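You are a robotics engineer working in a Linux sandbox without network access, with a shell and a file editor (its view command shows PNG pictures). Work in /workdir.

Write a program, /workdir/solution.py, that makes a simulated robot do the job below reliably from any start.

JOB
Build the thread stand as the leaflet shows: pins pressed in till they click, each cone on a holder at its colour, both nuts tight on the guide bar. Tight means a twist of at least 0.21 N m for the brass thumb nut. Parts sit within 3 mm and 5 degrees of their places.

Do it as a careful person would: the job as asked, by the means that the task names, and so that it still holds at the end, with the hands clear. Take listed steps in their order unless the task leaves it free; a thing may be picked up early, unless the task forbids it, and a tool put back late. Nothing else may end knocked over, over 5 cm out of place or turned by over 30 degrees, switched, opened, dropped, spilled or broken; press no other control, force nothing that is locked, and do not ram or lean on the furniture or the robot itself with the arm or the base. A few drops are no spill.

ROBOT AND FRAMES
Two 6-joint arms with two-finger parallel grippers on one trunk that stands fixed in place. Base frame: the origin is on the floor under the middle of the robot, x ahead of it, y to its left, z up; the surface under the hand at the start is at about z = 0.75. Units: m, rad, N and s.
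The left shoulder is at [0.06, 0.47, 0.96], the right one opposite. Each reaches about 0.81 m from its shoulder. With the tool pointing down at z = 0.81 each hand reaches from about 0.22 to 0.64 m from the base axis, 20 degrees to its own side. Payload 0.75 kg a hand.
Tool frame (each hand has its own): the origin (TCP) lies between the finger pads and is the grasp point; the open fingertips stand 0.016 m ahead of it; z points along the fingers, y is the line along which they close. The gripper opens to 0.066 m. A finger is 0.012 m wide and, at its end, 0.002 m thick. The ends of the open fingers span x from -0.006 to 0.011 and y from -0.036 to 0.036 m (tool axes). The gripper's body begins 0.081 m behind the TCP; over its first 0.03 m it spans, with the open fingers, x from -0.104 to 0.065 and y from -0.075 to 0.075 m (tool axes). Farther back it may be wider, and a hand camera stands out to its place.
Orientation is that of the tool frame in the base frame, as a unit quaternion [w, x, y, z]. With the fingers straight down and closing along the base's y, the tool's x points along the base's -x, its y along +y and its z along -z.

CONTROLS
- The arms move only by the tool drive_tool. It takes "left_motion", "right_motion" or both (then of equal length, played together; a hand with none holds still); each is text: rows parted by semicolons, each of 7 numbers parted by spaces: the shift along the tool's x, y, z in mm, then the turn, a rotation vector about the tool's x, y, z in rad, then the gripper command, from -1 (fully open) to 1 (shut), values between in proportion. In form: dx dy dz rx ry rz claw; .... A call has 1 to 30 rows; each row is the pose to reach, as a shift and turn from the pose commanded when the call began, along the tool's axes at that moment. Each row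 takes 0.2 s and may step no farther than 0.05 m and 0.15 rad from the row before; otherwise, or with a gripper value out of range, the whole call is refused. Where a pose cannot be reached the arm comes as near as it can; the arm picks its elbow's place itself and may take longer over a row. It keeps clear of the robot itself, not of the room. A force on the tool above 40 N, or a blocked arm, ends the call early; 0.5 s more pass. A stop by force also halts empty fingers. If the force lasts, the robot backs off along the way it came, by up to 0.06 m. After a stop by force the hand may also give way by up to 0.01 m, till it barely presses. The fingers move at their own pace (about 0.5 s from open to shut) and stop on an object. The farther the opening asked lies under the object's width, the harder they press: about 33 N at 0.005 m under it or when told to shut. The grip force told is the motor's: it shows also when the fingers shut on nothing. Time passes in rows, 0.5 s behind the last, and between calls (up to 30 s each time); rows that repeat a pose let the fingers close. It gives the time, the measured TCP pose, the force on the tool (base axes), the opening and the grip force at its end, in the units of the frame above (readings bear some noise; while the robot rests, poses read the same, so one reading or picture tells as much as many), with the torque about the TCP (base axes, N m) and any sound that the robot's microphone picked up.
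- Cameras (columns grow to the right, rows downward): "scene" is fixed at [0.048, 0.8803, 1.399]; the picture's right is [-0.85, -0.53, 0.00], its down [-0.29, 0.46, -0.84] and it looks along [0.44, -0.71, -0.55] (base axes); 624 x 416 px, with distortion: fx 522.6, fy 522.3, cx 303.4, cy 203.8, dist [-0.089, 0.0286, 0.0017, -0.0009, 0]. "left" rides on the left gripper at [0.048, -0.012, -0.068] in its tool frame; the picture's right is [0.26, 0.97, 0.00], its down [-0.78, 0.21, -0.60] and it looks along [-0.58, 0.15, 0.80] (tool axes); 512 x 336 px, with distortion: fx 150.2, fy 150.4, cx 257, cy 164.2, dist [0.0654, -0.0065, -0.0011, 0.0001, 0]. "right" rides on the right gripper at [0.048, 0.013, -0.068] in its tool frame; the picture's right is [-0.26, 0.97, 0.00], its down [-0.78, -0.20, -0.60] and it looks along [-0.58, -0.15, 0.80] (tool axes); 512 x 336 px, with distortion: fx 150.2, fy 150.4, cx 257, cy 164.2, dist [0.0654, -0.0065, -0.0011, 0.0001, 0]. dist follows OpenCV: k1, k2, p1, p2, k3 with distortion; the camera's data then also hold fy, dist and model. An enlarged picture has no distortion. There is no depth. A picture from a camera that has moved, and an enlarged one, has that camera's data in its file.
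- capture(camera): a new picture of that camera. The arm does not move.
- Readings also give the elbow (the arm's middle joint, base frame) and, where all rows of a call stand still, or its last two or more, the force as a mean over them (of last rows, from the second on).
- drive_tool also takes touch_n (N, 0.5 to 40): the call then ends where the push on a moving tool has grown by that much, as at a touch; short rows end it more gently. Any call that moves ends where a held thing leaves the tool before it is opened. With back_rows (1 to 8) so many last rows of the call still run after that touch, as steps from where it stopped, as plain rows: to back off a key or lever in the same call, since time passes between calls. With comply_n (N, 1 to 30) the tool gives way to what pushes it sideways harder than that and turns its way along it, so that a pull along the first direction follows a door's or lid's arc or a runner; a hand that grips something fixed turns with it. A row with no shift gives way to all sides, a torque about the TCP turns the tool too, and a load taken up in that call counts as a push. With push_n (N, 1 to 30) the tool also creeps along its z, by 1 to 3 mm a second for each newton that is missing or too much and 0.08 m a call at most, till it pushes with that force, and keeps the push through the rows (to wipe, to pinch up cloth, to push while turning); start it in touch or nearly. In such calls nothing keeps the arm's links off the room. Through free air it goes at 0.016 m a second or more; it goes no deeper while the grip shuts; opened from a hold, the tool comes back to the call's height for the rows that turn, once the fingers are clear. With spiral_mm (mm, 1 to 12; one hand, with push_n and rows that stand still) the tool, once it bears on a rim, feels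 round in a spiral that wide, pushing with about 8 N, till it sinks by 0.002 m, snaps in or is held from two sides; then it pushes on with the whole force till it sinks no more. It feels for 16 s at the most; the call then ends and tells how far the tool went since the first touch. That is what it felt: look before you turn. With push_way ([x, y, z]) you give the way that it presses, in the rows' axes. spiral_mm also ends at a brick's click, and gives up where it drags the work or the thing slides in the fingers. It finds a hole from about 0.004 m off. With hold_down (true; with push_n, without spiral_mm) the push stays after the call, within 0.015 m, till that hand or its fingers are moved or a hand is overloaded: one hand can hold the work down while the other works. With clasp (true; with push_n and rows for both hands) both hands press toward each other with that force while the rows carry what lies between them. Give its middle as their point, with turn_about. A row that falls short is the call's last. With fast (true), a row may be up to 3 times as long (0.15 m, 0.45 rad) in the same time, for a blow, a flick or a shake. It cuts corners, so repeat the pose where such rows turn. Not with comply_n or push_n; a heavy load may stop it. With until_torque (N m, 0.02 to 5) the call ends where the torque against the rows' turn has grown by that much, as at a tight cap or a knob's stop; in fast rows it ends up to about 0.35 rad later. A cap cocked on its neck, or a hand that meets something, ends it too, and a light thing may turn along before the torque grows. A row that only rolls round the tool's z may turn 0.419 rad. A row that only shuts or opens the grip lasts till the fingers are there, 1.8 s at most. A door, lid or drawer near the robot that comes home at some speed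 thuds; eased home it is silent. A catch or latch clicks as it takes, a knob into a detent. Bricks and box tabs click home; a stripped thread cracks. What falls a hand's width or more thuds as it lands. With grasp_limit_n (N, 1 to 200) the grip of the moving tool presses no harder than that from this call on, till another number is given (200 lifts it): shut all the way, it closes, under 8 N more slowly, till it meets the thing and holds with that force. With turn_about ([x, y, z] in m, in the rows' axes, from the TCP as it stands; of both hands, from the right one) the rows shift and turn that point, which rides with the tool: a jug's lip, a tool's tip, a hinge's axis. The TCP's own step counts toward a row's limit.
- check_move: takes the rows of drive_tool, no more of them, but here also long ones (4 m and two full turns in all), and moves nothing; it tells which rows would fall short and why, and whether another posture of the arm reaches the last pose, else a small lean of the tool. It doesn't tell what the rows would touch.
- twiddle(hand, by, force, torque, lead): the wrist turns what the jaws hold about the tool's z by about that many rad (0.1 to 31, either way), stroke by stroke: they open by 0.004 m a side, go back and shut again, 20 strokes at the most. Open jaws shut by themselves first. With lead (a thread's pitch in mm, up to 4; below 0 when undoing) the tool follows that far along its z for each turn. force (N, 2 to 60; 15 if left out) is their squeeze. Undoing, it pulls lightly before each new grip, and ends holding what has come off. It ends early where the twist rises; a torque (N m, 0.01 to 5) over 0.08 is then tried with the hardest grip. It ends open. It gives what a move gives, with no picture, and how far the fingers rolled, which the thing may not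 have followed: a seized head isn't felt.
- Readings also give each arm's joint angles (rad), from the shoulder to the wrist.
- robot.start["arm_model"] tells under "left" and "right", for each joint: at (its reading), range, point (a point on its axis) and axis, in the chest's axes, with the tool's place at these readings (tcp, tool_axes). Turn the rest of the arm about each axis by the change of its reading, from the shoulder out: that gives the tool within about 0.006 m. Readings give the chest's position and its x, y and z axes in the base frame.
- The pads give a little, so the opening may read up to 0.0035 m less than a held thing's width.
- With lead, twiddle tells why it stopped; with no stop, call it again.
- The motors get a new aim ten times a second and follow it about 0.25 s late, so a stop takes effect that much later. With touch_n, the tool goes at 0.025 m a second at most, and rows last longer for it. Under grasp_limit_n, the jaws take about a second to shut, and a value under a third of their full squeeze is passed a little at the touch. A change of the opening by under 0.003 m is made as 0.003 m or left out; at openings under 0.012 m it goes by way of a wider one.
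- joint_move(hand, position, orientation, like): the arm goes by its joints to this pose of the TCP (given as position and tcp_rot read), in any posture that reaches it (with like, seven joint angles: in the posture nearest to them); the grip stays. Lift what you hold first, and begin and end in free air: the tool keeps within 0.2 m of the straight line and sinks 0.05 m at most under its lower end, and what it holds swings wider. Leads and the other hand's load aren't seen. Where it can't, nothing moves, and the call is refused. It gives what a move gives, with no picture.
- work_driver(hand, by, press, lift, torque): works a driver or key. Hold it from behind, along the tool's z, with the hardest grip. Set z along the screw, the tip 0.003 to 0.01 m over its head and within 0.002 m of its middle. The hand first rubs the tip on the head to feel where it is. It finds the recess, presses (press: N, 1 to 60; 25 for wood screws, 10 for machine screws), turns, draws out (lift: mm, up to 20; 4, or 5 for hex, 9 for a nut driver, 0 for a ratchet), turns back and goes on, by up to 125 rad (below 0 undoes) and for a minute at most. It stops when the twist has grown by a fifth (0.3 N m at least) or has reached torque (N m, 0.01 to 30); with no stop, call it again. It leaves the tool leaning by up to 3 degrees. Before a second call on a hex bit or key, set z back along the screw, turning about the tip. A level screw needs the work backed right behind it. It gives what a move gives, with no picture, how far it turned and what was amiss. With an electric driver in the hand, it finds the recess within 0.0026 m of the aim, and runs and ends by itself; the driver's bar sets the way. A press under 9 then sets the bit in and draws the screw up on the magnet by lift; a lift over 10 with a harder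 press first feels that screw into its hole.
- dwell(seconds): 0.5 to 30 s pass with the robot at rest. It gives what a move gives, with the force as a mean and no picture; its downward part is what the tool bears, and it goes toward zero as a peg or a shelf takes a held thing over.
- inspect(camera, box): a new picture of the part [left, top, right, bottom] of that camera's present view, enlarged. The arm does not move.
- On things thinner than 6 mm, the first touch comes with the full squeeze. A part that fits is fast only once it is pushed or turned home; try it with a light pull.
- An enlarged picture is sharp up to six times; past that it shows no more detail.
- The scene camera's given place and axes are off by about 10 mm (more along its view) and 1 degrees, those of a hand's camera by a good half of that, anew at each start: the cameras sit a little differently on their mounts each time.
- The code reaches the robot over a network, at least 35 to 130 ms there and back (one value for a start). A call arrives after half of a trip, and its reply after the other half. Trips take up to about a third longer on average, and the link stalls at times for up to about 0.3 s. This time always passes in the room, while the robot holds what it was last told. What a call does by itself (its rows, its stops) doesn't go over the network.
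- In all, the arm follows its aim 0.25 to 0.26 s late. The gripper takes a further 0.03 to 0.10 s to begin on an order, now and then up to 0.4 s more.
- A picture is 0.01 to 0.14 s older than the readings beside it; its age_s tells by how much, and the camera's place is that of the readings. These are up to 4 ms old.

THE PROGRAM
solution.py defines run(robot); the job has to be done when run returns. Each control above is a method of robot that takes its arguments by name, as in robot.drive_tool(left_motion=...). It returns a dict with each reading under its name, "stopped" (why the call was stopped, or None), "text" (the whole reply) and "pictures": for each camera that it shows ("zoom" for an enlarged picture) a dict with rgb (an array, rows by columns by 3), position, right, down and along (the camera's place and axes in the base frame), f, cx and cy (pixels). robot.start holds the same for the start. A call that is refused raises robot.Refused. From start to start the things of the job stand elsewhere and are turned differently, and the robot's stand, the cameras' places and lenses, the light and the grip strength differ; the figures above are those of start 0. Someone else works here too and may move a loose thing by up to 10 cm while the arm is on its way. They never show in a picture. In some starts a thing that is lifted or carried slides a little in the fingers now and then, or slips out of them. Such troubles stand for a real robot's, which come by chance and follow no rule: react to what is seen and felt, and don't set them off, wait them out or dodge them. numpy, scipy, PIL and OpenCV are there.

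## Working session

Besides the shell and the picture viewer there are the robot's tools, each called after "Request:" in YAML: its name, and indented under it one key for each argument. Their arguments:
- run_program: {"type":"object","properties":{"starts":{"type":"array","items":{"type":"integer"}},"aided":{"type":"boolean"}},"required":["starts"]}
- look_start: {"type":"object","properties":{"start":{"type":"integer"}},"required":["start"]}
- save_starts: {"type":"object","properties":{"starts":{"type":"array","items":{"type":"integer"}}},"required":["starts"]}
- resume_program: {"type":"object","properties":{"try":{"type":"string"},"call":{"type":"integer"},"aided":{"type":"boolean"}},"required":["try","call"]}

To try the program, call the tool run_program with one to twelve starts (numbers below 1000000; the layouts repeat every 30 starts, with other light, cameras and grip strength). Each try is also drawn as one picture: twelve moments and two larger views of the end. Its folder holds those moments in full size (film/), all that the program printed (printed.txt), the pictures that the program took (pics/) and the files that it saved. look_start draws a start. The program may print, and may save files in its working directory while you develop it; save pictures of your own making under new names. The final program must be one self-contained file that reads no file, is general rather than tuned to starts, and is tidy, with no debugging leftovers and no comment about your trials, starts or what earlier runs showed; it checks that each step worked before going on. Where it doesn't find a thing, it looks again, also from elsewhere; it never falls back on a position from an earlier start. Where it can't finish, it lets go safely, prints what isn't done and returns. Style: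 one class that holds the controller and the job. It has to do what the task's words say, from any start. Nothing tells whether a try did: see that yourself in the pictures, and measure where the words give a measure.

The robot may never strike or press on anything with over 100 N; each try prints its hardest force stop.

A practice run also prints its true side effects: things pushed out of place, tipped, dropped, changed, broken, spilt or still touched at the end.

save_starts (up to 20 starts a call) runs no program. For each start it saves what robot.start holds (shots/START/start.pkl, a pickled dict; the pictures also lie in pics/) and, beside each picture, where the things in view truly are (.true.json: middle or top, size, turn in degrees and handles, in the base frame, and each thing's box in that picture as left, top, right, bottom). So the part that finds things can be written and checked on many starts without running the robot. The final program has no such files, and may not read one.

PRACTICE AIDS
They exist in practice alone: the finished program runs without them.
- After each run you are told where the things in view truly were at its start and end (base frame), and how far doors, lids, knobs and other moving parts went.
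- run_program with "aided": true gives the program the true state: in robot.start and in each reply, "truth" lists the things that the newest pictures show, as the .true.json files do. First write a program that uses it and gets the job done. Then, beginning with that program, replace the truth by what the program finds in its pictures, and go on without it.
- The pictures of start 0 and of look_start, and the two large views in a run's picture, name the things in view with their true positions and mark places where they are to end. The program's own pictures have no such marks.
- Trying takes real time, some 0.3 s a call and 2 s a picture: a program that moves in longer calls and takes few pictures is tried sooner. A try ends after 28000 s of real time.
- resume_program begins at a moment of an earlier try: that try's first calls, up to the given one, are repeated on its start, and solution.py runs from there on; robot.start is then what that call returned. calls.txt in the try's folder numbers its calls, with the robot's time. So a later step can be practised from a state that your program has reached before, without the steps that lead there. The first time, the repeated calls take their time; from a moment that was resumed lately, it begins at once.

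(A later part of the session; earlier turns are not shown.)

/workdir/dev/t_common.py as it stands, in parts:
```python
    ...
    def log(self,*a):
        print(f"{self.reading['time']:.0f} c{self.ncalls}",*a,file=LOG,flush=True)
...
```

```bash
cd /workdir && cat src/a1_head.py | sed -n 1,275p
```

```text
"""Builds the thread stand of the leaflet with two arms, guided by the hand cameras.

Poses are 4 x 4 matrices in the robot's base frame, lengths are in metres.
"""
from contextlib import contextmanager, suppress
from itertools import product
from types import SimpleNamespace

import cv2
import numpy as np
from scipy import ndimage
from scipy.optimize import least_squares
from scipy.spatial.distance import cdist
from scipy.spatial.transform import Rotation

HANDS = ("left", "right")
TABLE = 0.75
UP = np.array([0.0, 0.0, 1.0])
DOWN = np.diag([-1.0, 1.0, -1.0])
OPEN = 0.066
SAFE_HEIGHT = 0.878

# The twist to be read at the wrist for a tight nut: 0.21 N m, and a margin for the joint's friction.
# Below FREE, a nut still runs freely.
TIGHT, FREE = 0.32, 0.07

# The arms: readings of the six real joints, and how far each trails its aim
# (rad per N m of weight; rad of friction; rad of friction per N m).
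JOINTS = [0, 1, 3, 4, 5, 6]
SAG = np.array([0, 2.55, 2.6, 18, 10, 0]) / 1000
FRICTION = np.array([2.5, 3.2, 3.2, 3.0, 3.6, 3.3]) / 1000
LOAD_FRICTION = np.array([0, 1.5, 1.6, 5, 6, 0]) / 1000
UPPER_ARM, FOREARM, HAND_LENGTH = 0.306, 0.3, 0.2

# Corners of a finger in the tool's frame (mm), y counted from its gripping face.
FINGER = [(x, y, z) for z, half, thick in ((17, 7.5, 4), (-20, 14, 18), (-45, 20, 39), (-62, 22, 39))
          for x in (-half, half) for y in (-0.5, thick)]

# The stand's base, in its own frame: x along it, z up from the table.
PLATE = np.array([0.155, 0.067, 0.016])
HOLES = np.array([[x, -0.013, 0.016] for x in (-0.108, -0.036, 0.036, 0.108)])
MARKS = HOLES * [1, 0, 1] + [0, -0.056, 0]
SOCKETS = np.array([[x, 0.047, 0.056] for x in (-0.135, 0.135)])

# Where the foot of each part is to end, in the base's frame and in the leaflet's order.
SEATS = {"pin": HOLES - UP * 0.010, "holder": HOLES, "cone": HOLES + UP * 0.004, "mast": SOCKETS - UP * 0.04,
         "bar": SOCKETS.mean(0, keepdims=True) + UP * 0.146, "nut": SOCKETS + UP * 0.154}

# Ways to hold each kind of part, the best first: the height above its foot in mm, the lean of the fingers
# from its axis in degrees and, for a hold with the fingertips, how many mm the tool stays back.
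# ROLLS are sideways leans that a hold may have besides. SHIFTS are further holds that only serve to
# turn a fallen part over, and TURNS the tilts at which it is let go on the table meanwhile.
HOLDS = {"pin": [(64, 20), (64, 10), (64, 30), (60, 38), (55, 46), (50, 56, 12)],
         "holder": [(34, lean) for lean in (5, -5, 15, 25, 35, 45)],
         "cone": [(84, lean) for lean in (5, -5, 15, 25, 35, 45)],
         "mast": [(137, 15), (138, 5), (132, 23), (124, 30)],
         "bar": [(13, lean) for lean in (0, 10, 20, 30, 40)] + [(17, 0), (17, 15)],
         "nut": [(21, lean) for lean in (0, 10, 20, 30, 40)],
         "socket": [(-9, lean) for lean in (10, 0, 20, 30, 40, 48)]}
ROLLS = {"bar": (8, -8, 16, -16)}
SHIFTS = {kind: [(height, lean * way, back) for lean in leans for way in (1, -1)] for kind, height, back, leans in (
    ("pin", 42, 12, (70, 90, 110)),
    ("holder", 34, 0, (65, 77, 88, 105, 125)),
    ("cone", 72, 0, (45, 55, 65, 80, 97, 115, 130)),
    ("mast", 95, 11, (48, 56, 72, 90, 110)),
    ("nut", 12, 11, (50, 57, 75, 100, 138, 146, 170)))}
TURNS = {"pin": (90,), "holder": (33, 110), "cone": (96.7,), "mast": (90,), "bar": (), "nut": (20, 104)}

# spins: in how many turns a part is the same; width: what the fingers hold; opening: their gap round it;
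# rise: the lift that frees it; depth: how far it slides into its seat; sure: the share of its edges
# that a picture of it shows at least; play: how far it may turn between the pads.
KINDS = {name: SimpleNamespace(**dict(zip("spins width opening rise depth sure play".split(), row))) for name, *row in (
    ("pin", 24, 0.012, 0.032, 0.04, 0.010, 0.45, 0.02),
    ("holder", 24, 0.033, 0.056, 0.03, 0.070, 0.62, 0.04),
    ("cone", 24, 0.044, 0.064, 0.03, 0.066, 0.55, 0.04),
    ("mast", 4, 0.014, 0.036, 0.055, 0.040, 0.42, 0.008),
    ("bar", 2, 0.024, 0.036, 0.03, 0.020, 0.55, 0.02),
    ("nut", 24, 0.027, 0.046, 0.03, 0.012, 0.6, 0.04),
    ("socket", 4, 0.028, 0.054, 0.04, 0.0, 0.0, 0.0))}

# Level offsets that cover a widening disc evenly, for seeking a hole.
SPIRAL = np.array([[np.cos(2.4 * k), np.sin(2.4 * k), 0] for k in range(24)]) * np.sqrt(np.arange(24))[:, None]


@contextmanager
def trying_hold(part, tool):
    """Leaves a hold noted as failed, unless the steps within come to their end."""
    part.failed_holds.append(tool)
    yield
    part.failed_holds.pop()


def rotation(vector):
    return cv2.Rodrigues(np.array(vector, float))[0]


def rotvec(matrix):
    return Rotation.from_matrix(matrix[:3, :3]).as_rotvec()


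def pose(rot=np.eye(3), place=(0, 0, 0)):
    out = np.eye(4)
    out[:3, :3], out[:3, 3] = rot, place
    return out


def from_twist(six):
    return pose(rotation(six[3:6]), six[:3])


def to_twist(matrix):
    return np.r_[matrix[:3, 3], rotvec(matrix)]


def inverse(matrix):
    return pose(matrix[:3, :3].T, -matrix[:3, :3].T @ matrix[:3, 3])


def apply(matrix, points):
    return np.asarray(points) @ matrix[:3, :3].T + matrix[:3, 3]


def shifted(matrix, shift):
    return pose(matrix[:3, :3], matrix[:3, 3] + shift)


def flat_pose(x, y, yaw, z=TABLE):
    return pose(rotation(UP * yaw), (x, y, z))


def heading(matrix):
    return np.arctan2(matrix[1, 0], matrix[0, 0])


def wrap(angle):
    return (angle + np.pi) % (2 * np.pi) - np.pi


def unit(vector):
    return vector / (np.linalg.norm(vector, axis=-1, keepdims=True) + 1e-12)


def square_up(matrix):
    u, _, vt = np.linalg.svd(matrix)
    return u @ vt


def hand_rotation(yaw, pitch=0.0):
    """Fingers down, the camera looking towards yaw, the fingers leaning that way by pitch."""
    return rotation(UP * yaw) @ rotation([0, -pitch, 0]) @ DOWN


def along_axis(axis):
    """The rotation that has its z along an axis and its y level."""
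    return rotation(UP * np.arctan2(axis[1], axis[0])) @ rotation([0, np.arccos(np.clip(axis[2], -1, 1)), 0])


def flattened(matrix):
    return flat_pose(*matrix[:2, 3], heading(matrix))


def tilt_of(matrix):
    return np.arccos(np.clip(matrix[2, 2], -1, 1))


def blend(a, b, t):
    """The pose a share t of the way from a to b."""
    turn = rotvec(b[:3, :3] @ a[:3, :3].T)
    return pose(rotation(turn * t) @ a[:3, :3], a[:3, 3] + t * (b[:3, 3] - a[:3, 3]))


def project(view, points, camera=None):
    """Pixels at which points show in a view."""
    local = apply(inverse(view.pose if camera is None else camera), points)
    depth = np.maximum(local[..., 2], 1e-4)
    x, y = local[..., 0] / depth, local[..., 1] / depth
    k1, k2, p1, p2 = view.dist[:4]
    r2 = np.minimum(x * x + y * y, 5)
    gain = 1 + k1 * r2 + k2 * r2 * r2
    return np.stack([view.f * (x * gain + 2 * p1 * x * y + p2 * (r2 + 2 * x * x)) + view.cx,
                     view.fy * (y * gain + p1 * (r2 + 2 * y * y) + 2 * p2 * x * y) + view.cy], -1)


def rays(view, pixels):
    lens = np.array([[view.f, 0, view.cx], [0, view.fy, view.cy], [0, 0, 1]])
    flat = cv2.undistortPointsIter(np.array(pixels, float).reshape(-1, 1, 2), lens, view.dist,
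                                   None, None, (3, 30, 1e-8))[:, 0]
    return unit(np.c_[flat, np.ones(len(flat))]) @ view.pose[:3, :3].T


def in_picture(view, pixels, margin=3):
    size = np.array(view.rgb.shape[1::-1])
    return ((pixels > margin) & (pixels < size - 1 - margin)).all(-1)


def sample(image, pixels):
    """The values of an image between its pixels."""
    grid = np.asarray(pixels, np.float32)
    single = grid.ndim == 2
    grid = np.ascontiguousarray(grid[:, None] if single else grid)
    out = cv2.remap(image, grid, None, cv2.INTER_LINEAR, borderMode=cv2.BORDER_REPLICATE)
    return out[:, 0] if single else out


def line_edge(a, b, count, margin=0.12):
    """An edge is an array of rows: a point on it and its direction there."""
    a, b = np.array(a, float), np.array(b, float)
    share = np.linspace(margin, 1 - margin, count)[:, None]
    return np.c_[a + (b - a) * share, np.tile(unit(b - a), (count, 1))]


def box_edge(centre, half, counts, sense=1, margin=0.15):
    """A level rectangle; with sense 1 its inside lies to the left, seen from above."""
    corners = np.array(centre) + np.array([[-1, -1, 0], [1, -1, 0], [1, 1, 0], [-1, 1, 0]]) * [*half[:2], 0]
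    sides = [line_edge(corners[i], corners[(i + 1) % 4], counts[i % 2], margin) for i in range(4)]
    return np.vstack(sides) * [1, 1, 1, sense, sense, sense]


def ring_edge(centre, radius, count, sense=1):
    """A level circle; with sense 1 its inside lies to the left, seen from above."""
    angle = np.arange(count) * 2 * np.pi / count
    out = np.c_[np.cos(angle), np.sin(angle), 0 * angle]
    return np.c_[np.array(centre) + radius * out, sense * np.cross(UP, out)]


def moved_edge(matrix, edge):
    return np.c_[apply(matrix, edge[:, :3]), edge[:, 3:] @ matrix[:3, :3].T]


def edge_pixels(view, edge, camera=None):
    """An edge's pixels, and its normals there, which point to its left."""
    pixels = project(view, edge[:, :3], camera)
    along = unit(project(view, edge[:, :3] + 1e-4 * edge[:, 3:], camera) - pixels)
    return pixels, np.c_[along[:, 1], -along[:, 0]]


def find_steps(image, pixels, normals, reach):
    """The steepest rise of the image along each normal (of a colour image: its steepest change)."""
    offsets = np.arange(-reach - 2, reach + 2.01, 0.5)
    along = np.c_[-normals[:, 1], normals[:, 0]]
    grid = pixels[:, None] + normals[:, None] * offsets[None, :, None]
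    profile = sum(sample(image, grid + k * along[:, None]) for k in (-1, 0, 1)) / 3
    slope = 2 * ndimage.gaussian_filter1d(profile, 1.6, axis=1, order=1)
    if slope.ndim == 3:
        slope = np.linalg.norm(slope, axis=2)
    peak = np.zeros(slope.shape, bool)
    peak[:, 4:-4] = (slope[:, 4:-4] >= slope[:, 3:-5]) & (slope[:, 4:-4] >= slope[:, 5:-3])
    score = np.maximum(slope, 0) * peak * np.exp(-0.5 * (offsets / reach) ** 2)
    best = np.clip(score.argmax(1), 1, len(offsets) - 2)
    row = np.arange(len(pixels))
    before, top, after = slope[row, best - 1], slope[row, best], slope[row, best + 1]
    strength = top * (score[row, best] > 0)
    fine = np.clip(0.25 * (before - after) / np.minimum(before - 2 * top + after, -1e-6), -0.5, 0.5)
    return pixels + normals * (offsets[best] + fine)[:, None], strength


def base_edges():
    """The edges of the base, with its light faces to their left."""
    edges = [box_edge((0, 0, PLATE[2]), PLATE, (30, 14), margin=0.04)]
    edges += [box_edge(mark, (0.01985, 0.00685), (6, 4), -1) for mark in MARKS]
    edges += [ring_edge(hole, 0.0036, 16, -1) for hole in HOLES]
    for socket in SOCKETS:
        edges += [box_edge(socket, (0.014, 0.014), (7, 7)), box_edge(socket, (0.0073, 0.0073), (5, 5), -1)]
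    return np.vstack(edges)


BASE_EDGES = base_edges()


class Unfinished(Exception):
    """A step of the job could not be done."""


class Setback(Unfinished):
    """A step went wrong in a way that another try may put right."""
```

```bash
cd /workdir && cat src/a2_shapes.py; cat src/f_job.py src/z_run.py
```

```text
# -------------------------------------------------------------------- shapes of the parts

def make_shape(profile, rings=(), spacing=0.004):
    """A solid from its sections (z, half width, squareness[, half length]) in mm, foot first.

    rings are circles (x, z, radius, facing up or down) on its flat faces.
    """
    table = np.array([(*row, row[1])[:4] if len(row) > 2 else (*row, 0, row[1]) for row in profile], float)
    z, half_y, square, half_x = (table * [0.001, 0.001, 1, 0.001]).T
    angle = np.arange(32) * np.pi / 16
    circle = np.c_[np.cos(angle), np.sin(angle)]
    outline = np.where(square[:, None, None] > 0, circle / np.abs(circle).max(1)[:, None], circle)
    grid = np.dstack([outline * np.c_[half_x, half_y][:, None], np.tile(z[:, None], 32)])
    ahead = np.roll(grid, -1, 1)
    faces = unit(np.cross(ahead[:-1] - grid[1:], ahead[1:] - grid[:-1]))
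    capped = np.concatenate([np.tile(-UP, (1, 32, 1)), faces, np.tile(UP, (1, 32, 1))])
    segments = np.vstack([np.dstack([grid, ahead, capped[:-1], capped[1:]]).reshape(-1, 12),
                          np.dstack([grid[:-1], grid[1:], np.roll(faces, 1, 1), faces]).reshape(-1, 12)])
    edges = []
    for a, b, one, other in segments.reshape(-1, 4, 3):
        count = int(np.ceil(np.linalg.norm(b - a) / spacing))
        if count and one @ other < 0.9999:
            edge = line_edge(a, b, count, 0.5 / count)
            edges.append(np.c_[edge, np.tile(np.r_[one, other, np.linalg.norm(b - a) / count], (count, 1))])
    for x, height, radius, facing in rings:
        edge = ring_edge(np.array([x, 0, height]) / 1000, radius / 1000, 24)
        edges.append(np.c_[edge, np.tile(np.r_[facing * UP, -facing * UP * 1e-3, radius / 3800], (24, 1))])
    return SimpleNamespace(z=z + 1e-7 * np.arange(len(z)), half_x=half_x, half_y=half_y, square=square,
                           height=z[-1], edges=np.vstack(edges), grid=grid)


def inside(shape, points, skin):
    """Whether points, in the shape's frame, lie deeper in it than skin."""
    x, y, z = np.moveaxis(points, -1, 0)
    deep = np.ones(z.shape, bool)
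    for level in (z - skin, z + skin):
        u = np.abs(x) / np.maximum(np.interp(level, shape.z, shape.half_x, 0, 0) - skin, 1e-9)
        v = np.abs(y) / np.maximum(np.interp(level, shape.z, shape.half_y, 0, 0) - skin, 1e-9)
        deep &= np.where(np.interp(level, shape.z, shape.square) > 0.5, np.maximum(u, v), np.hypot(u, v)) < 1
    return deep


def visible_edges(shape, place, eye):
    """The outlines and sharp edges of a shape at a place as seen from eye, and the length of each."""
    edges = shape.edges
    sight = unit(apply(inverse(place), eye) - edges[:, :3])
    one, other = (sight * edges[:, 6:9]).sum(1) > 0, (sight * edges[:, 9:12]).sum(1) > 0
    sharp = (edges[:, 6:9] * edges[:, 9:12]).sum(1) < 0.78
    painted = np.linalg.norm(edges[:, 9:12], axis=1) < 0.5
    keep = np.where(painted, one, (one != other) | (sharp & one))
    edges, sight = edges[keep], sight[keep]
    steps = np.geomspace(0.0006, 0.12, 30)
    clear = ~inside(shape, edges[:, None, :3] + sight[:, None] * steps[:, None], 0.0002).any(1)
    return moved_edge(place, edges[clear, :6]), edges[clear, 12]


HOLDER = [(0, 30), (4, 30), (4, 19.8), (39.5, 16.6), (43, 14)]
SHAPES = {
    "pin": make_shape([(0, 2.3), (1.2, 3.5), (10, 3.5), (10, 6), (75.7, 6), (80, 4)], spacing=0.002),
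    "holder": make_shape(HOLDER, [(0, 43, 6.45, 1), (0, 0, 6.45, -1)]),
    "cone": make_shape([(0, 26.7), (9, 24.2), (11.3, 27.3), (21, 27.2), (95.8, 18.5), (95.8, 14.9), (106, 13.8)],
                       [(0, 106, 11.3, 1), (0, 0, 24, -1)]),
    "mast": make_shape([(0, 7, 1), (185.8, 7, 1), (185.8, 3), (204.5, 3), (206, 2.15)]),
    "bar": make_shape([(0, 12, 1, 150), (8, 12, 1, 150)],
                      [(x, 8, 4, 1) for x in (-135, 135)] + [(x, 8, 7, 1) for x in (-99, -33, 33, 99)], 0.008),
    "stud": make_shape([(-12, 3), (-1.5, 3), (0, 2.15)], spacing=0.001),
    "nut": make_shape([(0, 8), (5.2, 8), (7.6, 13.7), (16.4, 13.7), (17.5, 12.7)],
                      [(0, 17.5, 3.3, 1), (0, 0, 3.3, -1)], 0.002),
}

# The rubber holder squashes between the fingers, which close along its y.
HELD_SHAPES = {**SHAPES, "holder": make_shape([(1.016 * z - 0.35, 0.971 * r, 0, 1.013 * r) for z, r in HOLDER],
                                              [(0, 43.35, 6.4, 1)])}


# -------------------------------------------------------------------- fitting shapes to pictures

def finger_mask(view):
    """The pixels that the gripper's own fingers cover."""
    mask = np.zeros(view.rgb.shape[:2], np.uint8)
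    outline = np.array(FINGER) / 1000
    for side in (-1, 1):
        points = apply(view.tool, (outline + [0, view.gap / 2, 0]) * [1, side, 1])
        hull = cv2.convexHull(np.clip(project(view, points), -5000, 5000).astype(np.int32))
        cv2.fillConvexPoly(mask, hull, 1)
    return mask


def edge_distances(view):
    """For each of 8 directions, how many pixels it is to the nearest edge that runs that way."""
    if not hasattr(view, "distances"):
        smooth = cv2.GaussianBlur(view.rgb, (0, 0), 1.1)
        gx, gy = (cv2.Sobel(smooth, cv2.CV_32F, k, 1 - k) for k in (1, 0))
        xx, yy, xy = ((a * b).sum(2) for a, b in ((gx, gx), (gy, gy), (gx, gy)))
        angle, size = 0.5 * np.arctan2(2 * xy, xx - yy), 4 * np.sqrt(xx + yy)
        floor = max(np.percentile(size, 25), 6)
        edges = cv2.Canny((size * np.cos(angle)).astype(np.int16), (size * np.sin(angle)).astype(np.int16),
                          2.5 * floor, 5 * floor, L2gradient=True) > 0
        view.noise = floor / 32
        view.distances = np.array([
            cv2.distanceTransform((~(edges & (np.cos(2 * angle - k * np.pi / 4) > 0.77))).astype(np.uint8),
                                  cv2.DIST_L2, 3) for k in range(8)])
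    return view.distances


def unhidden(view, points, balls):
    """Which points a view shows, past the fingers and the balls."""
    eye, pixels = view.pose[:3, 3], project(view, points)
    if not hasattr(view, "fingers"):
        view.fingers = finger_mask(view)
    keep = in_picture(view, pixels) & (apply(inverse(view.pose), points)[:, 2] > 0.02)
    keep[keep] = view.fingers[tuple(pixels[keep, ::-1].astype(int).T)] == 0
    if len(balls):
        keep &= ~in_the_way(eye, points, balls)
    return keep


def usable_edges(view, shape, place, balls):
    """The edges of a shape that a view can show, with their weights."""
    edge, length = visible_edges(shape, place, view.pose[:3, 3])
    keep = unhidden(view, edge[:, :3], balls)
    edge, length = edge[keep], length[keep]
    ends = [project(view, edge[:, :3] + t * edge[:, 3:] * length[:, None]) for t in (0, 1)]
    return edge, np.minimum(np.linalg.norm(ends[1] - ends[0], axis=1) / 5, 1)


def fit_base(view, guess, frame, spread, reaches, balls=()):
    """The pose of the base near guess that fits a view, and the edge points that were found."""
    light, spread, x = view.rgb.min(2), np.array(spread, float), np.zeros(6)

    def placed(x):
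        return frame @ from_twist(x * spread) @ inverse(frame) @ guess

    for reach in reaches:
        edge = BASE_EDGES[unhidden(view, apply(placed(x), BASE_EDGES[:, :3]), balls)]
        if len(edge) < 4:
            return SimpleNamespace(pose=guess, count=0, tried=0, share=0.0)
        pixels, normals = edge_pixels(view, moved_edge(placed(x), edge))
        found, strength = find_steps(light, pixels, normals, reach)
        miss, step = ((found - pixels) * normals).sum(1), np.zeros(6)
        slope = np.stack([((project(view, apply(placed(x + d), edge[:, :3])) - pixels) * normals).sum(1) / 0.01
                          for d in 0.01 * np.eye(6)], 1)
        for width in reach * np.geomspace(1, 0.25, 7):
            trust = (strength > 6) / (1 + ((miss - slope @ step) / width) ** 2) ** 2
            step = np.linalg.solve(slope.T @ (slope * trust[:, None]) + np.eye(6), slope.T @ (trust * miss) - x)
        x = x + step
    good = (strength > 6) & (np.abs(miss - slope @ step) < 0.5 * reach)
    return SimpleNamespace(pose=placed(x), count=good.sum(), tried=len(good), share=good.mean(),
                           points=edge[good, :3], pixels=found[good], normals=normals[good])


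def fit_shape(views, shape, guess, frame, spread, balls=()):
    """The pose of a shape near guess that best explains the edges in the views.

    spread tells how far it may lie off, along and about the axes of frame. The result holds the
    pose and the share of the shape's edges that were found there.
    """
    random, spread = np.random.default_rng(0), np.array(spread, float)

    def placed(x):
        return frame @ from_twist(x * spread) @ inverse(frame) @ guess

    def linearised(x):
        rows = []
        for view in views:
            edge_distances(view)
            edge, weight = usable_edges(view, shape, placed(x), balls)
            pixels, normals = edge_pixels(view, edge)
            local = apply(inverse(placed(x)), edge[:, :3])
            slopes = [(project(view, apply(placed(x + d), local)) - pixels) / 0.01 for d in 0.01 * np.eye(6)]
            if len(edge):
                rows.append((view, pixels, normals, np.stack(slopes, -1), weight))
        return rows

    def refined(x, reaches):
        share = 0.0
        for reach in reaches:
            rows = []
            for view, pixels, normals, slopes, weight in linearised(x):
                found, strength = find_steps(view.rgb, pixels, normals, reach)
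                rows.append((((found - pixels) * normals).sum(1), (slopes * normals[:, :, None]).sum(1), weight,
                             strength > 2.5 * view.noise))
            if not rows:
                break
            (miss, slope, weight, strong), step = map(np.concatenate, zip(*rows)), np.zeros(6)
            for _ in range(5):
                width = 0.35 * reach if reach < 4 else reach
                trust = weight * strong / (1 + ((miss - slope @ step) / width) ** 2) ** 2
                step = np.linalg.solve(slope.T @ (slope * trust[:, None]) + np.eye(6), slope.T @ (trust * miss) - x)
            x = x + step
            share = (weight * strong * (np.abs(miss - slope @ step) < 1.2)).sum() / (weight.sum() + 1e-9)
        return SimpleNamespace(pose=placed(x), share=share)

    x, cloud = np.zeros(6), random.normal(size=(2400, 6)) * 1.2
    for shrink in 0.6 ** np.arange(7):
        cost, total = np.zeros(len(cloud)), 1e-9
        for view, pixels, normals, slopes, weight in linearised(x):
            maps = edge_distances(view)
            way = np.round(np.arctan2(normals[:, 1], normals[:, 0]) * 8 / np.pi).astype(int) % 8
            alike = np.abs(normals @ normals.T) > 0.85
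            weight = weight / (alike @ weight + 1) ** 0.6
            pick = np.argsort(random.random(len(weight)) / (weight + 1e-9))[:130]
            weight, way = weight * weight.sum() / (weight[pick].sum() + 1e-9), way[pick]
            moved = (pixels[pick, :, None] + slopes[pick] @ (cloud - x).T + 0.5).astype(int)
            distance = maps[way[:, None], np.clip(moved[:, 1], 0, maps.shape[1] - 1),
                            np.clip(moved[:, 0], 0, maps.shape[2] - 1)]
            limit = np.clip(0.5 * shrink * np.sqrt((slopes ** 2).sum(2).mean()), 2.5, 14)
            cost += weight[pick] @ np.minimum(distance / limit, 1)
            total += weight[pick].sum()
        best = cloud[np.argsort(cost / total + 0.004 * (cloud ** 2).sum(1))[:40]]
        x = best[0]
        cloud = np.vstack([best, best[random.integers(0, 40, 900)] + 0.3 * shrink * random.normal(size=(900, 6))
                           + 0.3 * (best[random.integers(0, 40, 900)] - best[random.integers(0, 40, 900)])])

    near = refined(x, (3, 2, 2))
    wide = refined(x, (12, 8, 5, 3, 2, 2)) if near.share < 0.85 else near
    return wide if wide.share > near.share + 0.04 else near

    # ---------------------------------------------------------------- the job

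    def recover(self):
        """After a setback: notes what the fingers have lost, and lifts the hands clear."""
        for arm in self.arms.values():
            if arm.held is not None and not self.grips(arm, arm.held.kind):
                self.lose(arm.held, self.tool(arm)[:3, 3])
                arm.held = None
            if arm.parked:
                continue
            if arm.held is None:
                self.grip(arm, min(self.gap(arm) + 0.02, OPEN))
            with suppress(Setback):
                self.move(arm, self.raised(arm, self.tool(arm), min(self.tool(arm)[2, 3] + 0.08, 1.06)), step=0.015)

    def put_away(self, arm):
        """Puts what a hand holds down on a bare spot of the table."""
        kind, across = arm.held.kind, arm.side * np.arange(-0.1, 0.6, 0.02)
        spots = np.array(list(product(np.arange(0.26, 0.53, 0.02), across, np.arange(8) * np.pi / 4)))
        places = np.array([flat_pose(*spot) for spot in spots])
        spare = least_room(self.table_room(), spots, BALLS[kind], BALLS[kind][:, 3])
        effort = self.tool_costs(arm, places @ inverse(arm.in_hand), KINDS[kind].opening, self.balls(), 0.03)
        self.set_down(arm, places[np.argmin(np.minimum(effort, 15) - 300 * np.minimum(spare, 0.04))])

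    def mount(self, arm, seat, index, final):
        """Puts the held part into a seat, to stay there if final."""
        part = arm.held
        enter = {"pin": self.enter_pin, "mast": self.enter_mast, "bar": self.enter_bar}.get(part.kind, self.enter_over)
        enter(arm, seat)
        if part.kind == "pin":
            self.stick_in(arm, seat, final)
        elif part.kind != "nut":
            self.lower(arm, seat)
        self.let_go(arm, KINDS[part.kind].opening, 0.042 if part.kind != "mast" else 0.095)
        part.seat, part.done = index, part.kind == "pin" and self.clicked
        if part.kind in ("pin", "nut"):
            part.pose = self.base @ shifted(seat, UP * (0 if part.done else 0.005))
        else:
            part.pose = self.base @ seat
            self.see_base(arm, part.pose[:3, 3])
            self.locate(arm, part, 0.002)
            part.done = self.is_home(part) and final

    def is_home(self, part):
        """Whether a part, as it was last seen, sits in its seat."""
        off = inverse(self.seat_stop(part.kind, part.seat).pose) @ part.pose
        aside = {"cone": 0.0025, "mast": 0.01}.get(part.kind, 0.0045)
        return np.linalg.norm(off[:2, 3]) < aside and off[2, 3] < 0.004 and tilt_of(off) < 0.06

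    def next_part(self, kind, index):
        """The part that is easiest to bring to a seat."""
        parts = [part for part in self.parts if part.kind == kind and not part.done
                 and (kind != "cone" or part.colour == THREADS[index])]
        put = self.grasp_costs(parts[0], self.seat_stop(kind, index)).min(2)

        def ease(part):
            take = self.grasp_costs(part, SimpleNamespace(pose=part.pose, seat=None)).min(2)
            return part.seat != index, part.seat is None, min((take + put).min(), 20 + take.min())

        return min(parts, key=ease)

    def come_at(self, part):
        """Deals with a part that no hold reaches: looks at it anew, and if that does not help, moves it."""
        if part.seat is not None or (part.kind in ("pin", "mast") and tilt_of(part.pose) < 0.5):
            part.blocked = False
        if part.blocked:
            self.dislodge(part)
        else:
            self.lose(part)
        part.blocked = not part.blocked

    def advance(self, kind, index):
        """Does the next thing towards filling a seat."""
        part, self.clicked = self.next_part(kind, index), False
        if kind == "pin" and part.seat == index and tilt_of(part.pose) < 0.1:
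            return self.press_pin(part)
        if kind == "nut" and part.seat == index:
            return self.tighten(part)
        leg = self.plan_leg(part, self.seat_stop(kind, index))
        if leg is None:
            return self.come_at(part)
        seat = inverse(self.base) @ leg.pose
        if kind == "bar" and leg.seat is not None:
            # Once it is in the hand, the bar hides the base from the camera.
            self.travel(leg.arm, shifted(leg.pose @ leg.square, UP * 0.04))
            self.see_base(leg.arm, leg.pose[:3, 3])
        if kind == "mast" and leg.seat is not None:
            # With a mast in the hand, the camera may look past the base.
            self.look_from(leg.arm, leg.pose[:3, 3], 0, 0.3, 0.97)
            self.see_base(leg.arm, leg.pose[:3, 3])
        self.take(part, leg)
        for _ in range(3):
            try:
                if leg.seat is None:
                    return self.set_down(leg.arm, leg.pose)
                return self.mount(leg.arm, seat, leg.seat, leg.seat == index)
            except Setback:
                self.recover()
                if leg.arm.held is None or self.base_lost:
                    return

    def fill(self, kind, index):
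        """Fills one seat, putting right what goes wrong on the way."""
        steps, self.base_confirmed = 0, False
        while not any(part.done and part.kind == kind and part.seat == index for part in self.parts):
            steps += 1
            if steps > 14:
                raise Unfinished(f"a {kind} could not be fitted")
            try:
                for arm in self.arms.values():
                    if arm.held is not None:
                        self.put_away(arm)
                if self.base_lost:
                    self.find_base()
                self.find_lost()
                self.advance(kind, index)
            except (Setback, self.robot.Refused):
                self.recover()

    def build(self):
        """The whole job, in the leaflet's order."""
        self.survey()
        self.place_base()
        for kind, seats in SEATS.items():
            side = 1 if kind in ("holder", "cone") else -1
            for index in np.argsort(side * apply(self.base, seats)[:, 1]):
                self.fill(kind, index)

    def stand_down(self):
        """Puts down what the hands still hold, and takes them out of the way."""
        with suppress(Unfinished, self.robot.Refused):
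            self.recover()
        for arm in self.arms.values():
            with suppress(Unfinished, self.robot.Refused):
                if arm.held is not None:
                    self.put_away(arm)
        for arm in self.arms.values():
            with suppress(Unfinished, self.robot.Refused):
                self.park(arm)

    def left_undone(self):
        """For each kind of part that is not all fitted, how many are missing."""
        missing = {kind: len(seats) - sum(part.done for part in self.parts if part.kind == kind)
                   for kind, seats in SEATS.items()}
        return ", ".join(f"{count} x {kind}" for kind, count in missing.items() if count)


def run(robot):
    builder = ThreadStandBuilder(robot)
    try:
        builder.build()
        twists = " and ".join(f"{part.twist:.2f}" for part in builder.parts if part.kind == "nut")
        print(f"The thread stand is built. The nuts were tightened with {twists} N m at the wrist.")
    except (Unfinished, robot.Refused) as trouble:
        print(f"Stopped: {trouble}. Not fitted: {builder.left_undone()}.")
    finally:
        builder.stand_down()
```

```bash
cd /workdir && cat dev/off.py dev/vf2.py dev/t_run.py dev/t_common.py dev/full.py; grep -n "rod_poses" -A14 src/a3_space.py src/a4_maps.py | head -60
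```

```text
import sys,pickle,glob,os
sys.path.insert(0,'/workdir/dev')
src=''.join(open(f).read() for f in sorted(glob.glob('/workdir/src/*.py')) if not os.path.basename(f).startswith('z'))
exec(compile(src,'/workdir/dev/_all.py','exec')); open('/workdir/dev/_all.py','w').write(src)
from mont import mont
class Fake:
    def __init__(s,n): s.start=pickle.load(open(f'/workdir/shots/{n}/start.pkl','rb'))
def builder(n): return ThreadStandBuilder(Fake(n))
def bgr(v): return np.ascontiguousarray(v.rgb.astype(np.uint8)[:,:,::-1])
def draw(v,uv,ok=None,scale=2,im=None,col=None):
    if im is None: im=cv2.resize(bgr(v),None,fx=scale,fy=scale,interpolation=cv2.INTER_CUBIC)
    for i,q in enumerate(np.reshape(uv,(-1,2))):
        if abs(q).max()<3000: cv2.circle(im,tuple(int(x) for x in ((q+.5)*scale-.5)*16),int(16*1.2),col or ((0,255,0) if ok is None or ok[i] else (0,0,255)),-1,cv2.LINE_AA,4)
    return im
np.set_printoptions(suppress=True,linewidth=170)
def over(v,kind,P,im=None,scale=1,col=(0,255,0),balls=()):
    if im is None: im=cv2.resize(bgr(v),None,fx=scale,fy=scale,interpolation=cv2.INTER_CUBIC)
    e,w=usable_edges(v,SHAPES[kind] if isinstance(kind,str) else kind,P,balls)
    for q in project(v,e[:,:3]): cv2.circle(im,tuple(int(x) for x in ((q+.5)*scale-.5)*16),10,col,-1,cv2.LINE_AA,4)
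    return im
def rep(f):
    return f'{np.round(f.pose[:3,3]*1000,1)} ax {np.round(np.degrees(f.pose[:2,2]),1)} yaw {np.degrees(heading(f.pose)):.1f} share {f.share:.2f} n {f.count:.0f} strain {f.strain:.1f} doubt {np.round(f.doubt[:3]*1000,2)} {np.round(np.degrees(f.doubt[3:]),2)}'
def load_survey(run):
    n=int(run.split('start')[-1]); s=builder(n%30); d=pickle.load(open(run+'/survey.pkl','rb'))
    s.arms=d['arms']; s.stations=d['stations']; s.sightings=d['sightings']; s.base=s.stations[-1]
    for v in d['views']: v.rgb=v.rgb.astype(np.float32)
    return s,d['views']
def mosaic(views,z=TABLE):
    P=level_grid(z).reshape(-1,3); A=[]
    for v in views:
        ok=unhidden(v,P,()); c=np.full((len(P),3),np.nan); u=project(v,P[ok])
        c[ok]=np.stack([ndimage.map_coordinates(v.rgb[...,k],u[:,::-1].T,order=1) for k in range(3)],1)*205/v.white; A.append(c)
    import warnings; warnings.simplefilter('ignore')
    return np.ascontiguousarray(np.nan_to_num(np.nanmedian(A,0)).clip(0,255).reshape(*GRID.shape[:2],3).astype(np.uint8)[::-1,::-1,::-1])
def gpx(p,k=1): return (int((GRID.shape[1]-1-(p[1]-GRID[0,0,1])/CELL+.5)*k),int((GRID.shape[0]-1-(p[0]-GRID[0,0,0])/CELL+.5)*k))
def load_kept(run,i):
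    d=pickle.load(open(f'{run}/k/{i}.pkl','rb'))
    for v in d['views']: v.rgb=cv2.imdecode(v.jpg,1).astype(np.float32)
    return d
def load_cp(run,c):
    class F: start=pickle.load(open(f'{run}/start.pkl','rb'))
    s=ThreadStandBuilder(F); s.__dict__.update(pickle.load(open(f'{run}/cp/{c}.pkl','rb'))); s.clear_of_robot=lambda *a:True; return s
def of(s,k): return [p for p in s.parts if p.kind==k]
import json
def load_pics(run,s,count):
    views=[]; last={h:None for h in HANDS}
    for f in sorted(glob.glob(run+'/pics/*.json')):
        b=os.path.basename(f); n=int(b.split('_')[0]); hand=b.split('_')[1][:-5]
        if n==0 or hand not in HANDS: continue
        d=json.load(open(f)); d['rgb']=cv2.imread(f[:-4]+'png')[:,:,::-1].copy(); arm=s.arms[hand]
        T=s.read_camera(d)@inverse(arm.nominal_mount); a=arm.rest.copy() if last[hand] is None else last[hand]
        for t in s.sweep(arm,s.chain(arm,a)[0],T,0.05): a=s.solve(arm,t,a)
        a=s.solve(arm,T,a); last[hand]=a; views.append(s.view_of(arm,d,a,OPEN))
        if len(views)==count: break
    return views
from off import *
run,ids=sys.argv[1],sys.argv[2:]
rows=[]
for i in ids:
    d=load_kept(run,i); kind,guess,frame,spread,balls,f=d['fit']; ims=[]
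    for v in d['views']:
        k=300/v.rgb.shape[0]
        raw=cv2.resize(bgr(v),None,fx=k,fy=k,interpolation=cv2.INTER_AREA)
        ims.append(over(v,kind,f.pose,im=raw,scale=k,balls=balls))
    rows.append(np.hstack(ims))
w=max(i.shape[1] for i in rows)
cv2.imwrite('/workdir/v.png',np.vstack([np.pad(i,((0,0),(0,w-i.shape[1]),(0,0))) for i in rows]))

def _r(a,n=1): return '['+' '.join(f'{x:.{n}f}' for x in np.ravel(a))+']'
def _P(P): return 'None' if P is None else f'{_r(P[:3,3]*1000)} ax {_r(np.degrees(P[:2,2]))} yaw {np.degrees(heading(P)):.0f}'
_fit=fit_shape; _fitb=fit_base; S=None; LOG=None
def fit_shape(views,shape,guess,frame,spread,balls=(),**kw):
    f=_fit(views,shape,guess,frame,spread,balls,**kw); kind=[k for k in SHAPES if SHAPES[k] is shape or HELD_SHAPES[k] is shape][0]
    if views and sys._getframe(1).f_code.co_name not in ('find','find_rod'):
        n=S.keep(list(views),kind,fit=(kind,guess,frame,spread,np.array(balls,np.float32),f))
        S.log(f'      #{n} {kind}',_P(f.pose),f'sh {f.share:.2f} mv',_r((f.pose[:3,3]-guess[:3,3])*1000))
    return f
def fit_base(view,guess,frame,spread,reaches,balls=()):
    f=_fitb(view,guess,frame,spread,reaches,balls); n=S.keep(view,'base',base=(guess,frame,spread,reaches,np.array(balls,np.float32),f))
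    S.log(f'      #{n} base n {f.count} sh {f.share:.2f} mv',_r(to_twist(inverse(frame)@f.pose@inverse(guess)@frame)*[1000,1000,1000,57,57,57])); return f
def _wrap(name,before=None,after=None):
    old=getattr(ThreadStandBuilder,name); static=isinstance(ThreadStandBuilder.__dict__[name],staticmethod)
    def new(self,*a,**k):
        if before: before(self,*a,**k)
        r=old(*a,**k) if static else old(self,*a,**k)
        if after: after(self,r,*a,**k)
        return r
    setattr(ThreadStandBuilder,name,new)
def _say(s,*a): s.log(*a); print(f"{s.reading['time']:.0f} c{s.ncalls}",*a)
_wrap('move',after=lambda s,r,arm,*T,**k: s.state(arm,'    move',T[-1]))
_wrap('travel',after=lambda s,r,arm,T,*a,**k: s.state(arm,f'    travel {arm.hand} {_r(T[:3,3],3)} {_r(np.degrees(tool_angles(T)),0)}',T))
_wrap('grip',after=lambda s,r,arm,*T,**k: s.state(arm,'    grip'))
_wrap('peck',after=lambda s,r,arm,T,d: s.state(arm,f'   peck {r*1000:.1f}',T))
_wrap('advance',before=lambda s,k,i: (s.checkpoint(),s.log('ADVANCE',k,i)))
_wrap('place_base',before=lambda s: (s.checkpoint(),[s.log(' part',p.kind,p.colour,_P(p.pose)) for p in s.parts],s.log('base',_P(s.base))),after=lambda s,r: s.log('BASE',_P(s.base)))
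_wrap('best_station',after=lambda s,r: s.log('STATION',_P(r[0]),r[1] is not None and [_r(np.degrees(tool_angles(s.base@h)),0) for h in r[1]]))
_wrap('plan_leg',after=lambda s,r,p,g: s.log(' LEG',p.kind,_P(p.pose),r and f'cost {r.cost:.1f} {r.arm.hand} grasp {r.grasp[2,3]*1000:.0f} {_r(np.degrees(tool_angles(p.pose@r.grasp)),0)} to {r.seat} {_P(r.pose)}'))
_wrap('is_home',after=lambda s,r,p: s.log('  SITS',p.kind,r,_P(inverse(s.seat_stop(p.kind,p.seat).pose)@p.pose)))
_wrap('press',before=lambda s,arm,T,*a: setattr(s,'_pt',T),after=lambda s,r,arm,T,*a: (s.state(arm,f'  PRESS {s.clicked}',T),setattr(s,'_pt',None)))
_wrap('follow',after=lambda s,r,arm,path,pushes=None,**k: getattr(s,'_pt',None) is not None and s.state(arm,f'     press {pushes[-1]:.0f} lead {_r((path[-1]-s._pt)[:2,3]*1000)}',s._pt))
_wrap('see_foot',after=lambda s,r,arm,m: s.log('     foot',_r(1000*(apply(s.tool(arm),arm.in_hand[:3,3])-apply(s.base,m)))))
_wrap('find',after=lambda s,r,v,kind,col,*a: s.log('  FIND',kind,col,s.keep(v,'find') if len(v)==4 else '',[_P(p) for p in r]))
_wrap('find_rod',after=lambda s,r,v,kind,z: s.log('  FIND',kind,s.keep(v,'rod',kind=kind,zone=z),_P(r)))
_wrap('dislodge',before=lambda s,p: s.log('  RAKE',p.kind,_P(p.pose)))
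_wrap('calibrate',after=lambda s,r: s.log('   calib',_P(s.base)))
_wrap('call',after=lambda s,r,c,**k: (lambda e: e and s.log('   reply',c,e))([l for l in r['text'].split('\n') if not l.startswith(('left_','right_','chest','time')) and 'joints allow' not in l and not l.startswith('stops so far')]))
_wrap('tell_ends',after=lambda s,r,arm,p: s.log('  ENDS',_P(p.pose)))
_wrap('twist',after=lambda s,r,arm,*a: s.log('  TIGHT',r,f'{s.wound(arm):.2f}'))
_wrap('lose',before=lambda s,p,*a: s.log('  LOSE',p.kind,p.colour,p.seat,_P(p.pose)))
_wrap('stick_in',after=lambda s,r,arm,seat,f: s.log('  STUCK IN',s.clicked,_r(1000*(s.tool(arm)-s.holding(arm,s.base@seat))[2,3])))
_wrap('lower',after=lambda s,r,arm,seat: s.log('  LOWERED',arm.held.kind,_r(1000*(s.tool(arm)-s.holding(arm,s.base@seat))[:3,3])))
_wrap('feel_down',after=lambda s,r,arm,d: s.state(arm,'  FELT'))
def _init(self,*a):
    Exception.__init__(self,*a); _say(S,'!!',type(self).__name__,*a)
Unfinished.__init__=_init
class _Counter:
    def __init__(s,robot,start): s._r=robot; s.start=start; s.Refused=robot.Refused
    def __getattr__(s,name):
        f=getattr(s._r,name)
        def g(**k):
            S.ncalls+=1
            try: return f(**k)
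            except s.Refused as e: _say(S,'!! REFUSED',name,str(e)[:200]); raise
        return g
import sys
def run(robot):
    global S,LOG
    import time,traceback,pickle; t0=time.time(); np.set_printoptions(suppress=True,linewidth=200); LOG=open('log.txt','w')
    now=start=robot.start
    global RESUME
    if now['time']>0.5:
        import glob
        for f in sorted(glob.glob('/workdir/runs/*/cp/index')):
            for l in open(f):
                c,t,*p=map(float,l.split())
                if abs(t-now['time'])<0.3 and np.abs(np.r_[now['left_position'],now['right_position']]-p).max()<0.003: RESUME=(f.split('/')[3],int(c))
        print('resume',RESUME)
    if 'RESUME' in globals(): start=pickle.load(open(f'/workdir/runs/{RESUME[0]}/start.pkl','rb'))
    pickle.dump(start,open('start.pkl','wb'))
    S=s=ThreadStandBuilder(_Counter(robot,start)); s.ncalls=0
    if 'RESUME' in globals():
        s.__dict__.update(pickle.load(open(f'/workdir/runs/{RESUME[0]}/cp/{RESUME[1]}.pkl','rb'))); s.reading=now; s.clicked=False
        for p in s.parts:
            p.__dict__.setdefault('last_pose',None); p.__dict__.setdefault('sought_in_vain',0); p.last_seen=np.array([.45,.35,.75]) if p.last_seen is None else p.last_seen
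        if 'left_position' not in now: s.reading=start; s.call('dwell',seconds=0.5)
    try: main(s,s.arms['right'],s.arms['left'])
    except Exception as e: print(repr(e) if isinstance(e,(Unfinished,KeyError)) else traceback.format_exc()[-600:]); s.log(traceback.format_exc())
    s.checkpoint(); print('done',[int(sum(p.done for p in s.of(k))) for k in SEATS],'wall',int(time.time()-t0),'cpu',int(time.process_time()),'sim',s.reading['time'])
    # ---- dev only
    def log(self,*a):
        print(f"{self.reading['time']:.0f} c{self.ncalls}",*a,file=LOG,flush=True)
    def state(self,arm,msg='',ref=None):
        t=self.tool(arm); L=self.reading; h=arm.hand
        if ref is None: s=f'{_r(t[:3,3]*1000)}'
        else: s=f'err {_r((t[:3,3]-ref[:3,3])*1000)} {_r(np.degrees(rotvec(t[:3,:3]@ref[:3,:3].T)))}'
        self.log(msg,s,'F',_r(self.force(arm),0),'gap',L[h+'_finger_gap'])
    def keep(self,v,tag='',**kw):
        n=self.nkept=getattr(self,'nkept',0)+1
        import pickle,os; os.makedirs('k',exist_ok=True)
        def cp(v):
            d={k:x for k,x in v.__dict__.items() if k not in('distances','fingers','rgb','colours','picture','arm')}
            return SimpleNamespace(**d,hand=v.arm.hand if hasattr(v,'arm') else 'scene',jpg=cv2.imencode('.jpg',v.rgb.astype(np.uint8),[1,97,cv2.IMWRITE_JPEG_SAMPLING_FACTOR,cv2.IMWRITE_JPEG_SAMPLING_FACTOR_444])[1])
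        V=v if isinstance(v,list) else [v]
        pickle.dump(dict(views=[cp(u) for u in V],tag=tag,**kw),open(f'k/{n}.pkl','wb')); return n
    def scene(self,P,half=52,tag='scene'):
        st=self.robot.start['pictures']['scene']
        v=SimpleNamespace(f=st['f'],fy=st['fy'],cx=st['cx'],cy=st['cy'],dist=st['dist'],pose=self.read_camera(st))
        u=project(v,np.array(P)); u=np.clip(u,[half,half*.66],[624-half,416-half*.66])
        p=self.robot.inspect(camera='scene',box=[int(x) for x in (u[0]-half,u[1]-half*.66,u[0]+half,u[1]+half*.66)])['pictures']['zoom']
        return self.keep(SimpleNamespace(rgb=p['rgb'].astype(np.float32),f=p['f'],fy=p['f'],cx=p['cx'],cy=p['cy'],dist=np.zeros(5),pose=self.read_camera(p)),tag)
    def checkpoint(self):
        import pickle,os; os.makedirs('cp',exist_ok=True)
        d={k:v for k,v in self.__dict__.items() if k not in('robot','reading')}
        d['sightings']=[(SimpleNamespace(**{k:x for k,x in v.__dict__.items() if k not in('distances','fingers','rgb','colours','picture')}),f,i) for v,f,i in self.sightings]
        pickle.dump(d,open(f'cp/{self.ncalls}.pkl','wb'))
        print(self.ncalls,self.reading['time'],*self.reading['left_position'],*self.reading['right_position'],file=open('cp/index','a'),flush=True)
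    def of(self,kind): return [p for p in self.parts if p.kind==kind]
def main(s,R,Lf):
    if not s.parts: s.survey()
    if not any(p.seat is not None for p in s.parts): s.place_base()
    for kind, seats in SEATS.items():
        side = 1 if kind in ("holder", "cone") else -1
        for index in np.argsort(side * apply(s.base, seats)[:, 1]):
            if not any(p.done and p.kind==kind and p.seat==index for p in s.parts): s.fill(kind, index)
        if kind==globals().get('STOP'): break
    for arm in s.arms.values(): s.park(arm)
src/a4_maps.py:213:def rod_poses(kind, middle, axis):
src/a4_maps.py-214-    """The poses that a long part may have about a middle and an axis."""
src/a4_maps.py-215-    if kind == "bar":
src/a4_maps.py-216-        turns = [(0, -np.pi / 2, 0)]
src/a4_maps.py-217-    elif axis[2] < 0.9:
src/a4_maps.py-218-        turns = [(0, 0, 0), (0, np.pi, 0)]
src/a4_maps.py-219-    else:
src/a4_maps.py-220-        turns = [UP * spin for spin in ((0, 0.52, 1.05) if kind == "mast" else (0,))]
src/a4_maps.py-221-    foot = pose(place=-UP * SHAPES[kind].height / 2)
src/a4_maps.py-222-    return [pose(along_axis(axis), middle) @ pose(rotation(turn)) @ foot for turn in turns]
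```

```bash
cd /workdir && grep -n "#25[0-9]\|#26[0-9]" runs/074_start345/log.txt | cut -c1-200 | head -30; for r in 059_start120 060_start120 061_start120 061_start127 068_start314 069_start314 070_start314; do echo $r; ls runs/$r/k 2>/dev/null | wc -l; done
```

```text
4:891 c693       #253 mast [371.4 -43.0 758.0] ax [-5.5 57.0] yaw 7 sh 0.72 mv [2.4 0.0 -0.9]
5:891 c693       #254 mast [371.7 -43.2 756.3] ax [-5.7 57.0] yaw 16 sh 0.74 mv [2.7 -0.2 -2.7]
6:891 c695       #255 mast [371.8 -43.1 757.4] ax [-5.6 57.0] yaw 8 sh 0.73 mv [0.4 -0.1 -0.7]
7:891 c695       #256 mast [352.2 141.7 757.9] ax [5.6 -57.0] yaw -1 sh 0.75 mv [0.7 -20.4 -0.9]
10:894 c697       #257 mast [371.8 -43.4 757.0] ax [-5.3 57.0] yaw 8 sh 0.76 mv [0.0 -0.4 -0.4]
11:894 c697       #258 mast [369.7 -42.8 757.8] ax [-5.3 57.0] yaw -170 sh 0.84 mv [-2.1 0.3 0.4]
15:899 c701       #259 mast [371.4 -42.8 813.0] ax [-5.3 57.0] yaw 21 sh 0.87 mv [1.1 -0.1 1.3]
17:903 c703       #260 mast [450.2 -2.0 783.8] ax [-0.1 57.3] yaw -109 sh 0.69 mv [-0.2 0.0 -2.0]
18:903 c703       #261 mast [450.3 -2.0 783.6] ax [-0.1 57.3] yaw -105 sh 0.69 mv [-0.2 0.1 -2.2]
24:909 c709       #262 mast [452.6 -7.1 756.6] ax [0.5 57.3] yaw -176 sh 0.80 mv [-0.2 -1.2 -0.4]
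25:909 c709       #263 mast [451.6 -5.6 758.1] ax [0.4 57.3] yaw 6 sh 0.80 mv [-1.2 0.3 1.1]
29:922 c713       #264 mast [449.7 -6.0 758.1] ax [-0.0 57.3] yaw 38 sh 0.71 mv [-2.9 1.1 1.1]
30:922 c713       #265 mast [449.7 -5.9 758.5] ax [-0.1 57.3] yaw 23 sh 0.84 mv [-2.9 1.2 1.5]
31:922 c715       #266 mast [449.5 -6.2 758.5] ax [-0.2 57.3] yaw 27 sh 0.71 mv [-0.2 -0.2 -0.0]
32:922 c715       #267 mast [448.9 179.5 755.2] ax [0.2 -57.3] yaw 39 sh 0.68 mv [-0.4 -20.5 0.2]
35:924 c717       #268 mast [450.4 -5.7 759.0] ax [-0.1 57.3] yaw 22 sh 0.73 mv [0.9 0.4 0.5]
36:924 c717       #269 mast [450.5 -4.0 761.0] ax [-0.2 57.2] yaw 34 sh 0.86 mv [1.0 2.1 2.5]
059_start120
79
060_start120
45
061_start120
292
061_start127
161
068_start314
64
069_start314
122
070_start314
77
```

```bash
cd /workdir/dev && python3 vf2.py ../runs/074_start345 255 256 266 267; cd ..; python3 - <<'E'
import re,glob
for f in sorted(glob.glob('runs/*/log.txt')):
    r=f.split('/')[1]
    if int(r[:3])<55: continue
    L=[]
    for l in open(f):
        m=re.search(r'#(\d+) (pin|mast) \[(\S+) (\S+) (\S+)\] ax \[(\S+) (\S+)\].*sh (\S+)',l)
        if m and (float(m[6])**2+float(m[7])**2)**.5>54 and float(m[5])<765: L.append(f'{m[1]}{m[2][0]}{m[8]}')
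    if L: print(r,' '.join(L))
E
```

```text
059_start120 44p0.86 45p0.85 46p0.73 47p0.82 48p0.82 49p0.78 50p0.81 51p0.80 52p0.69 64p0.32
060_start120 64p0.42 73p0.32 93p0.58 94p0.49 95p0.60 96p0.48 97p0.53 98p0.64 101p0.66 102p0.57 103p0.55 104p0.62 105p0.56 106p0.59 107p0.55
061_start120 247m0.97 248m0.98 249m0.95 250m0.99 251m0.99 252m0.82 255m0.98 256m0.99 257m0.84 258m1.00 259m1.00 260m0.87 261m0.96 262m0.96 263m0.88 266m0.95 267m1.00 268m0.86 269m0.79 270m0.97 271m0.96 272m0.87 273m0.95 274m0.99 275m0.84 292m0.65
061_start127 63p0.74 64p0.76 65p0.61 66p0.83 67p0.81 68p0.64 69p0.75 70p0.76 71p0.58 72p0.83 73p0.84 74p0.65 75p0.75 76p0.76 77p0.61 78p0.82 79p0.84 80p0.66 81p0.67 82p0.69 83p0.60 84p0.79 85p0.77 86p0.59 89p0.73 90p0.83 91p0.63 92p0.75 93p0.80 94p0.71 95p0.70 96p0.76 97p0.66 100p0.70 101p0.75 102p0.69 103p0.78 104p0.84 105p0.74 106p0.68 107p0.67 108p0.62 111p0.71 112p0.66 113p0.65 116p0.62 117p0.65 118p0.60 119p0.52 120p0.67 121p0.69 123p0.67 124p0.69 125p0.63 126p0.66 128p0.64 129p0.70 130p0.62 133p0.65 134p0.60 135p0.67 137p0.65 138p0.65 139p0.72 140p0.60 141p0.67 142p0.63 143p0.68 145p0.61 146p0.65 147p0.63 149p0.56 150p0.67 151p0.76 152p0.74 153p0.81 154p0.71 155p0.73 156p0.71 159p0.71 160p0.74 161p0.75
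064_start145 193m0.97 194m0.98 196m0.90 197m0.82
069_start314 107p0.59 108p0.60 109p0.63 110p0.71 111p0.60 112p0.61 113p0.68 114p0.65 115p0.66 116p0.64 117p0.71 118p0.65 119p0.54 120p0.52 121p0.68 122p0.62 123p0.63 124p0.52 125p0.69 126p0.65 127p0.65 128p0.62 129p0.70 130p0.61 131p0.59 132p0.60 133p0.72 134p0.58 135p0.60 136p0.64 137p0.67 138p0.64 139p0.63 140p0.61 141p0.71 142p0.68 143p0.70 144p0.52 145p0.61 146p0.60 147p0.57 148p0.71 149p0.65 150p0.63 151p0.66 152p0.69 153p0.71 154p0.66 155p0.61 156p0.54 157p0.71 158p0.65 159p0.60 160p0.56
073_start345 253m0.71 254m0.64 255m0.82 256m0.64 257m0.92 258m0.84 259m0.62 260m0.89 263m0.67 264m0.77 266m0.79 267m0.85 268m0.74 269m0.69 270m0.69 271m0.79 272m0.81 273m0.86 274m0.86 275m0.65 276m0.91 277m0.88 280m0.65 281m0.78 282m0.80 283m0.82 284m0.72 286m0.79 287m0.80 288m0.74 295m0.66 296m0.78 297m0.83 298m0.49 299m0.86 300m0.77 301m0.73 302m0.82 303m0.75 306m0.59 307m0.60 308m0.77 309m0.83 310m0.81 311m0.84 312m0.83 313m0.92 314m0.85 321m0.74 322m0.73 323m0.48 324m1.00 325m1.00 326m0.82
074_start345 253m0.72 254m0.74 255m0.73 256m0.75 257m0.76 258m0.84 262m0.80 263m0.80 264m0.71 265m0.84 266m0.71 267m0.68 268m0.73 269m0.86
```

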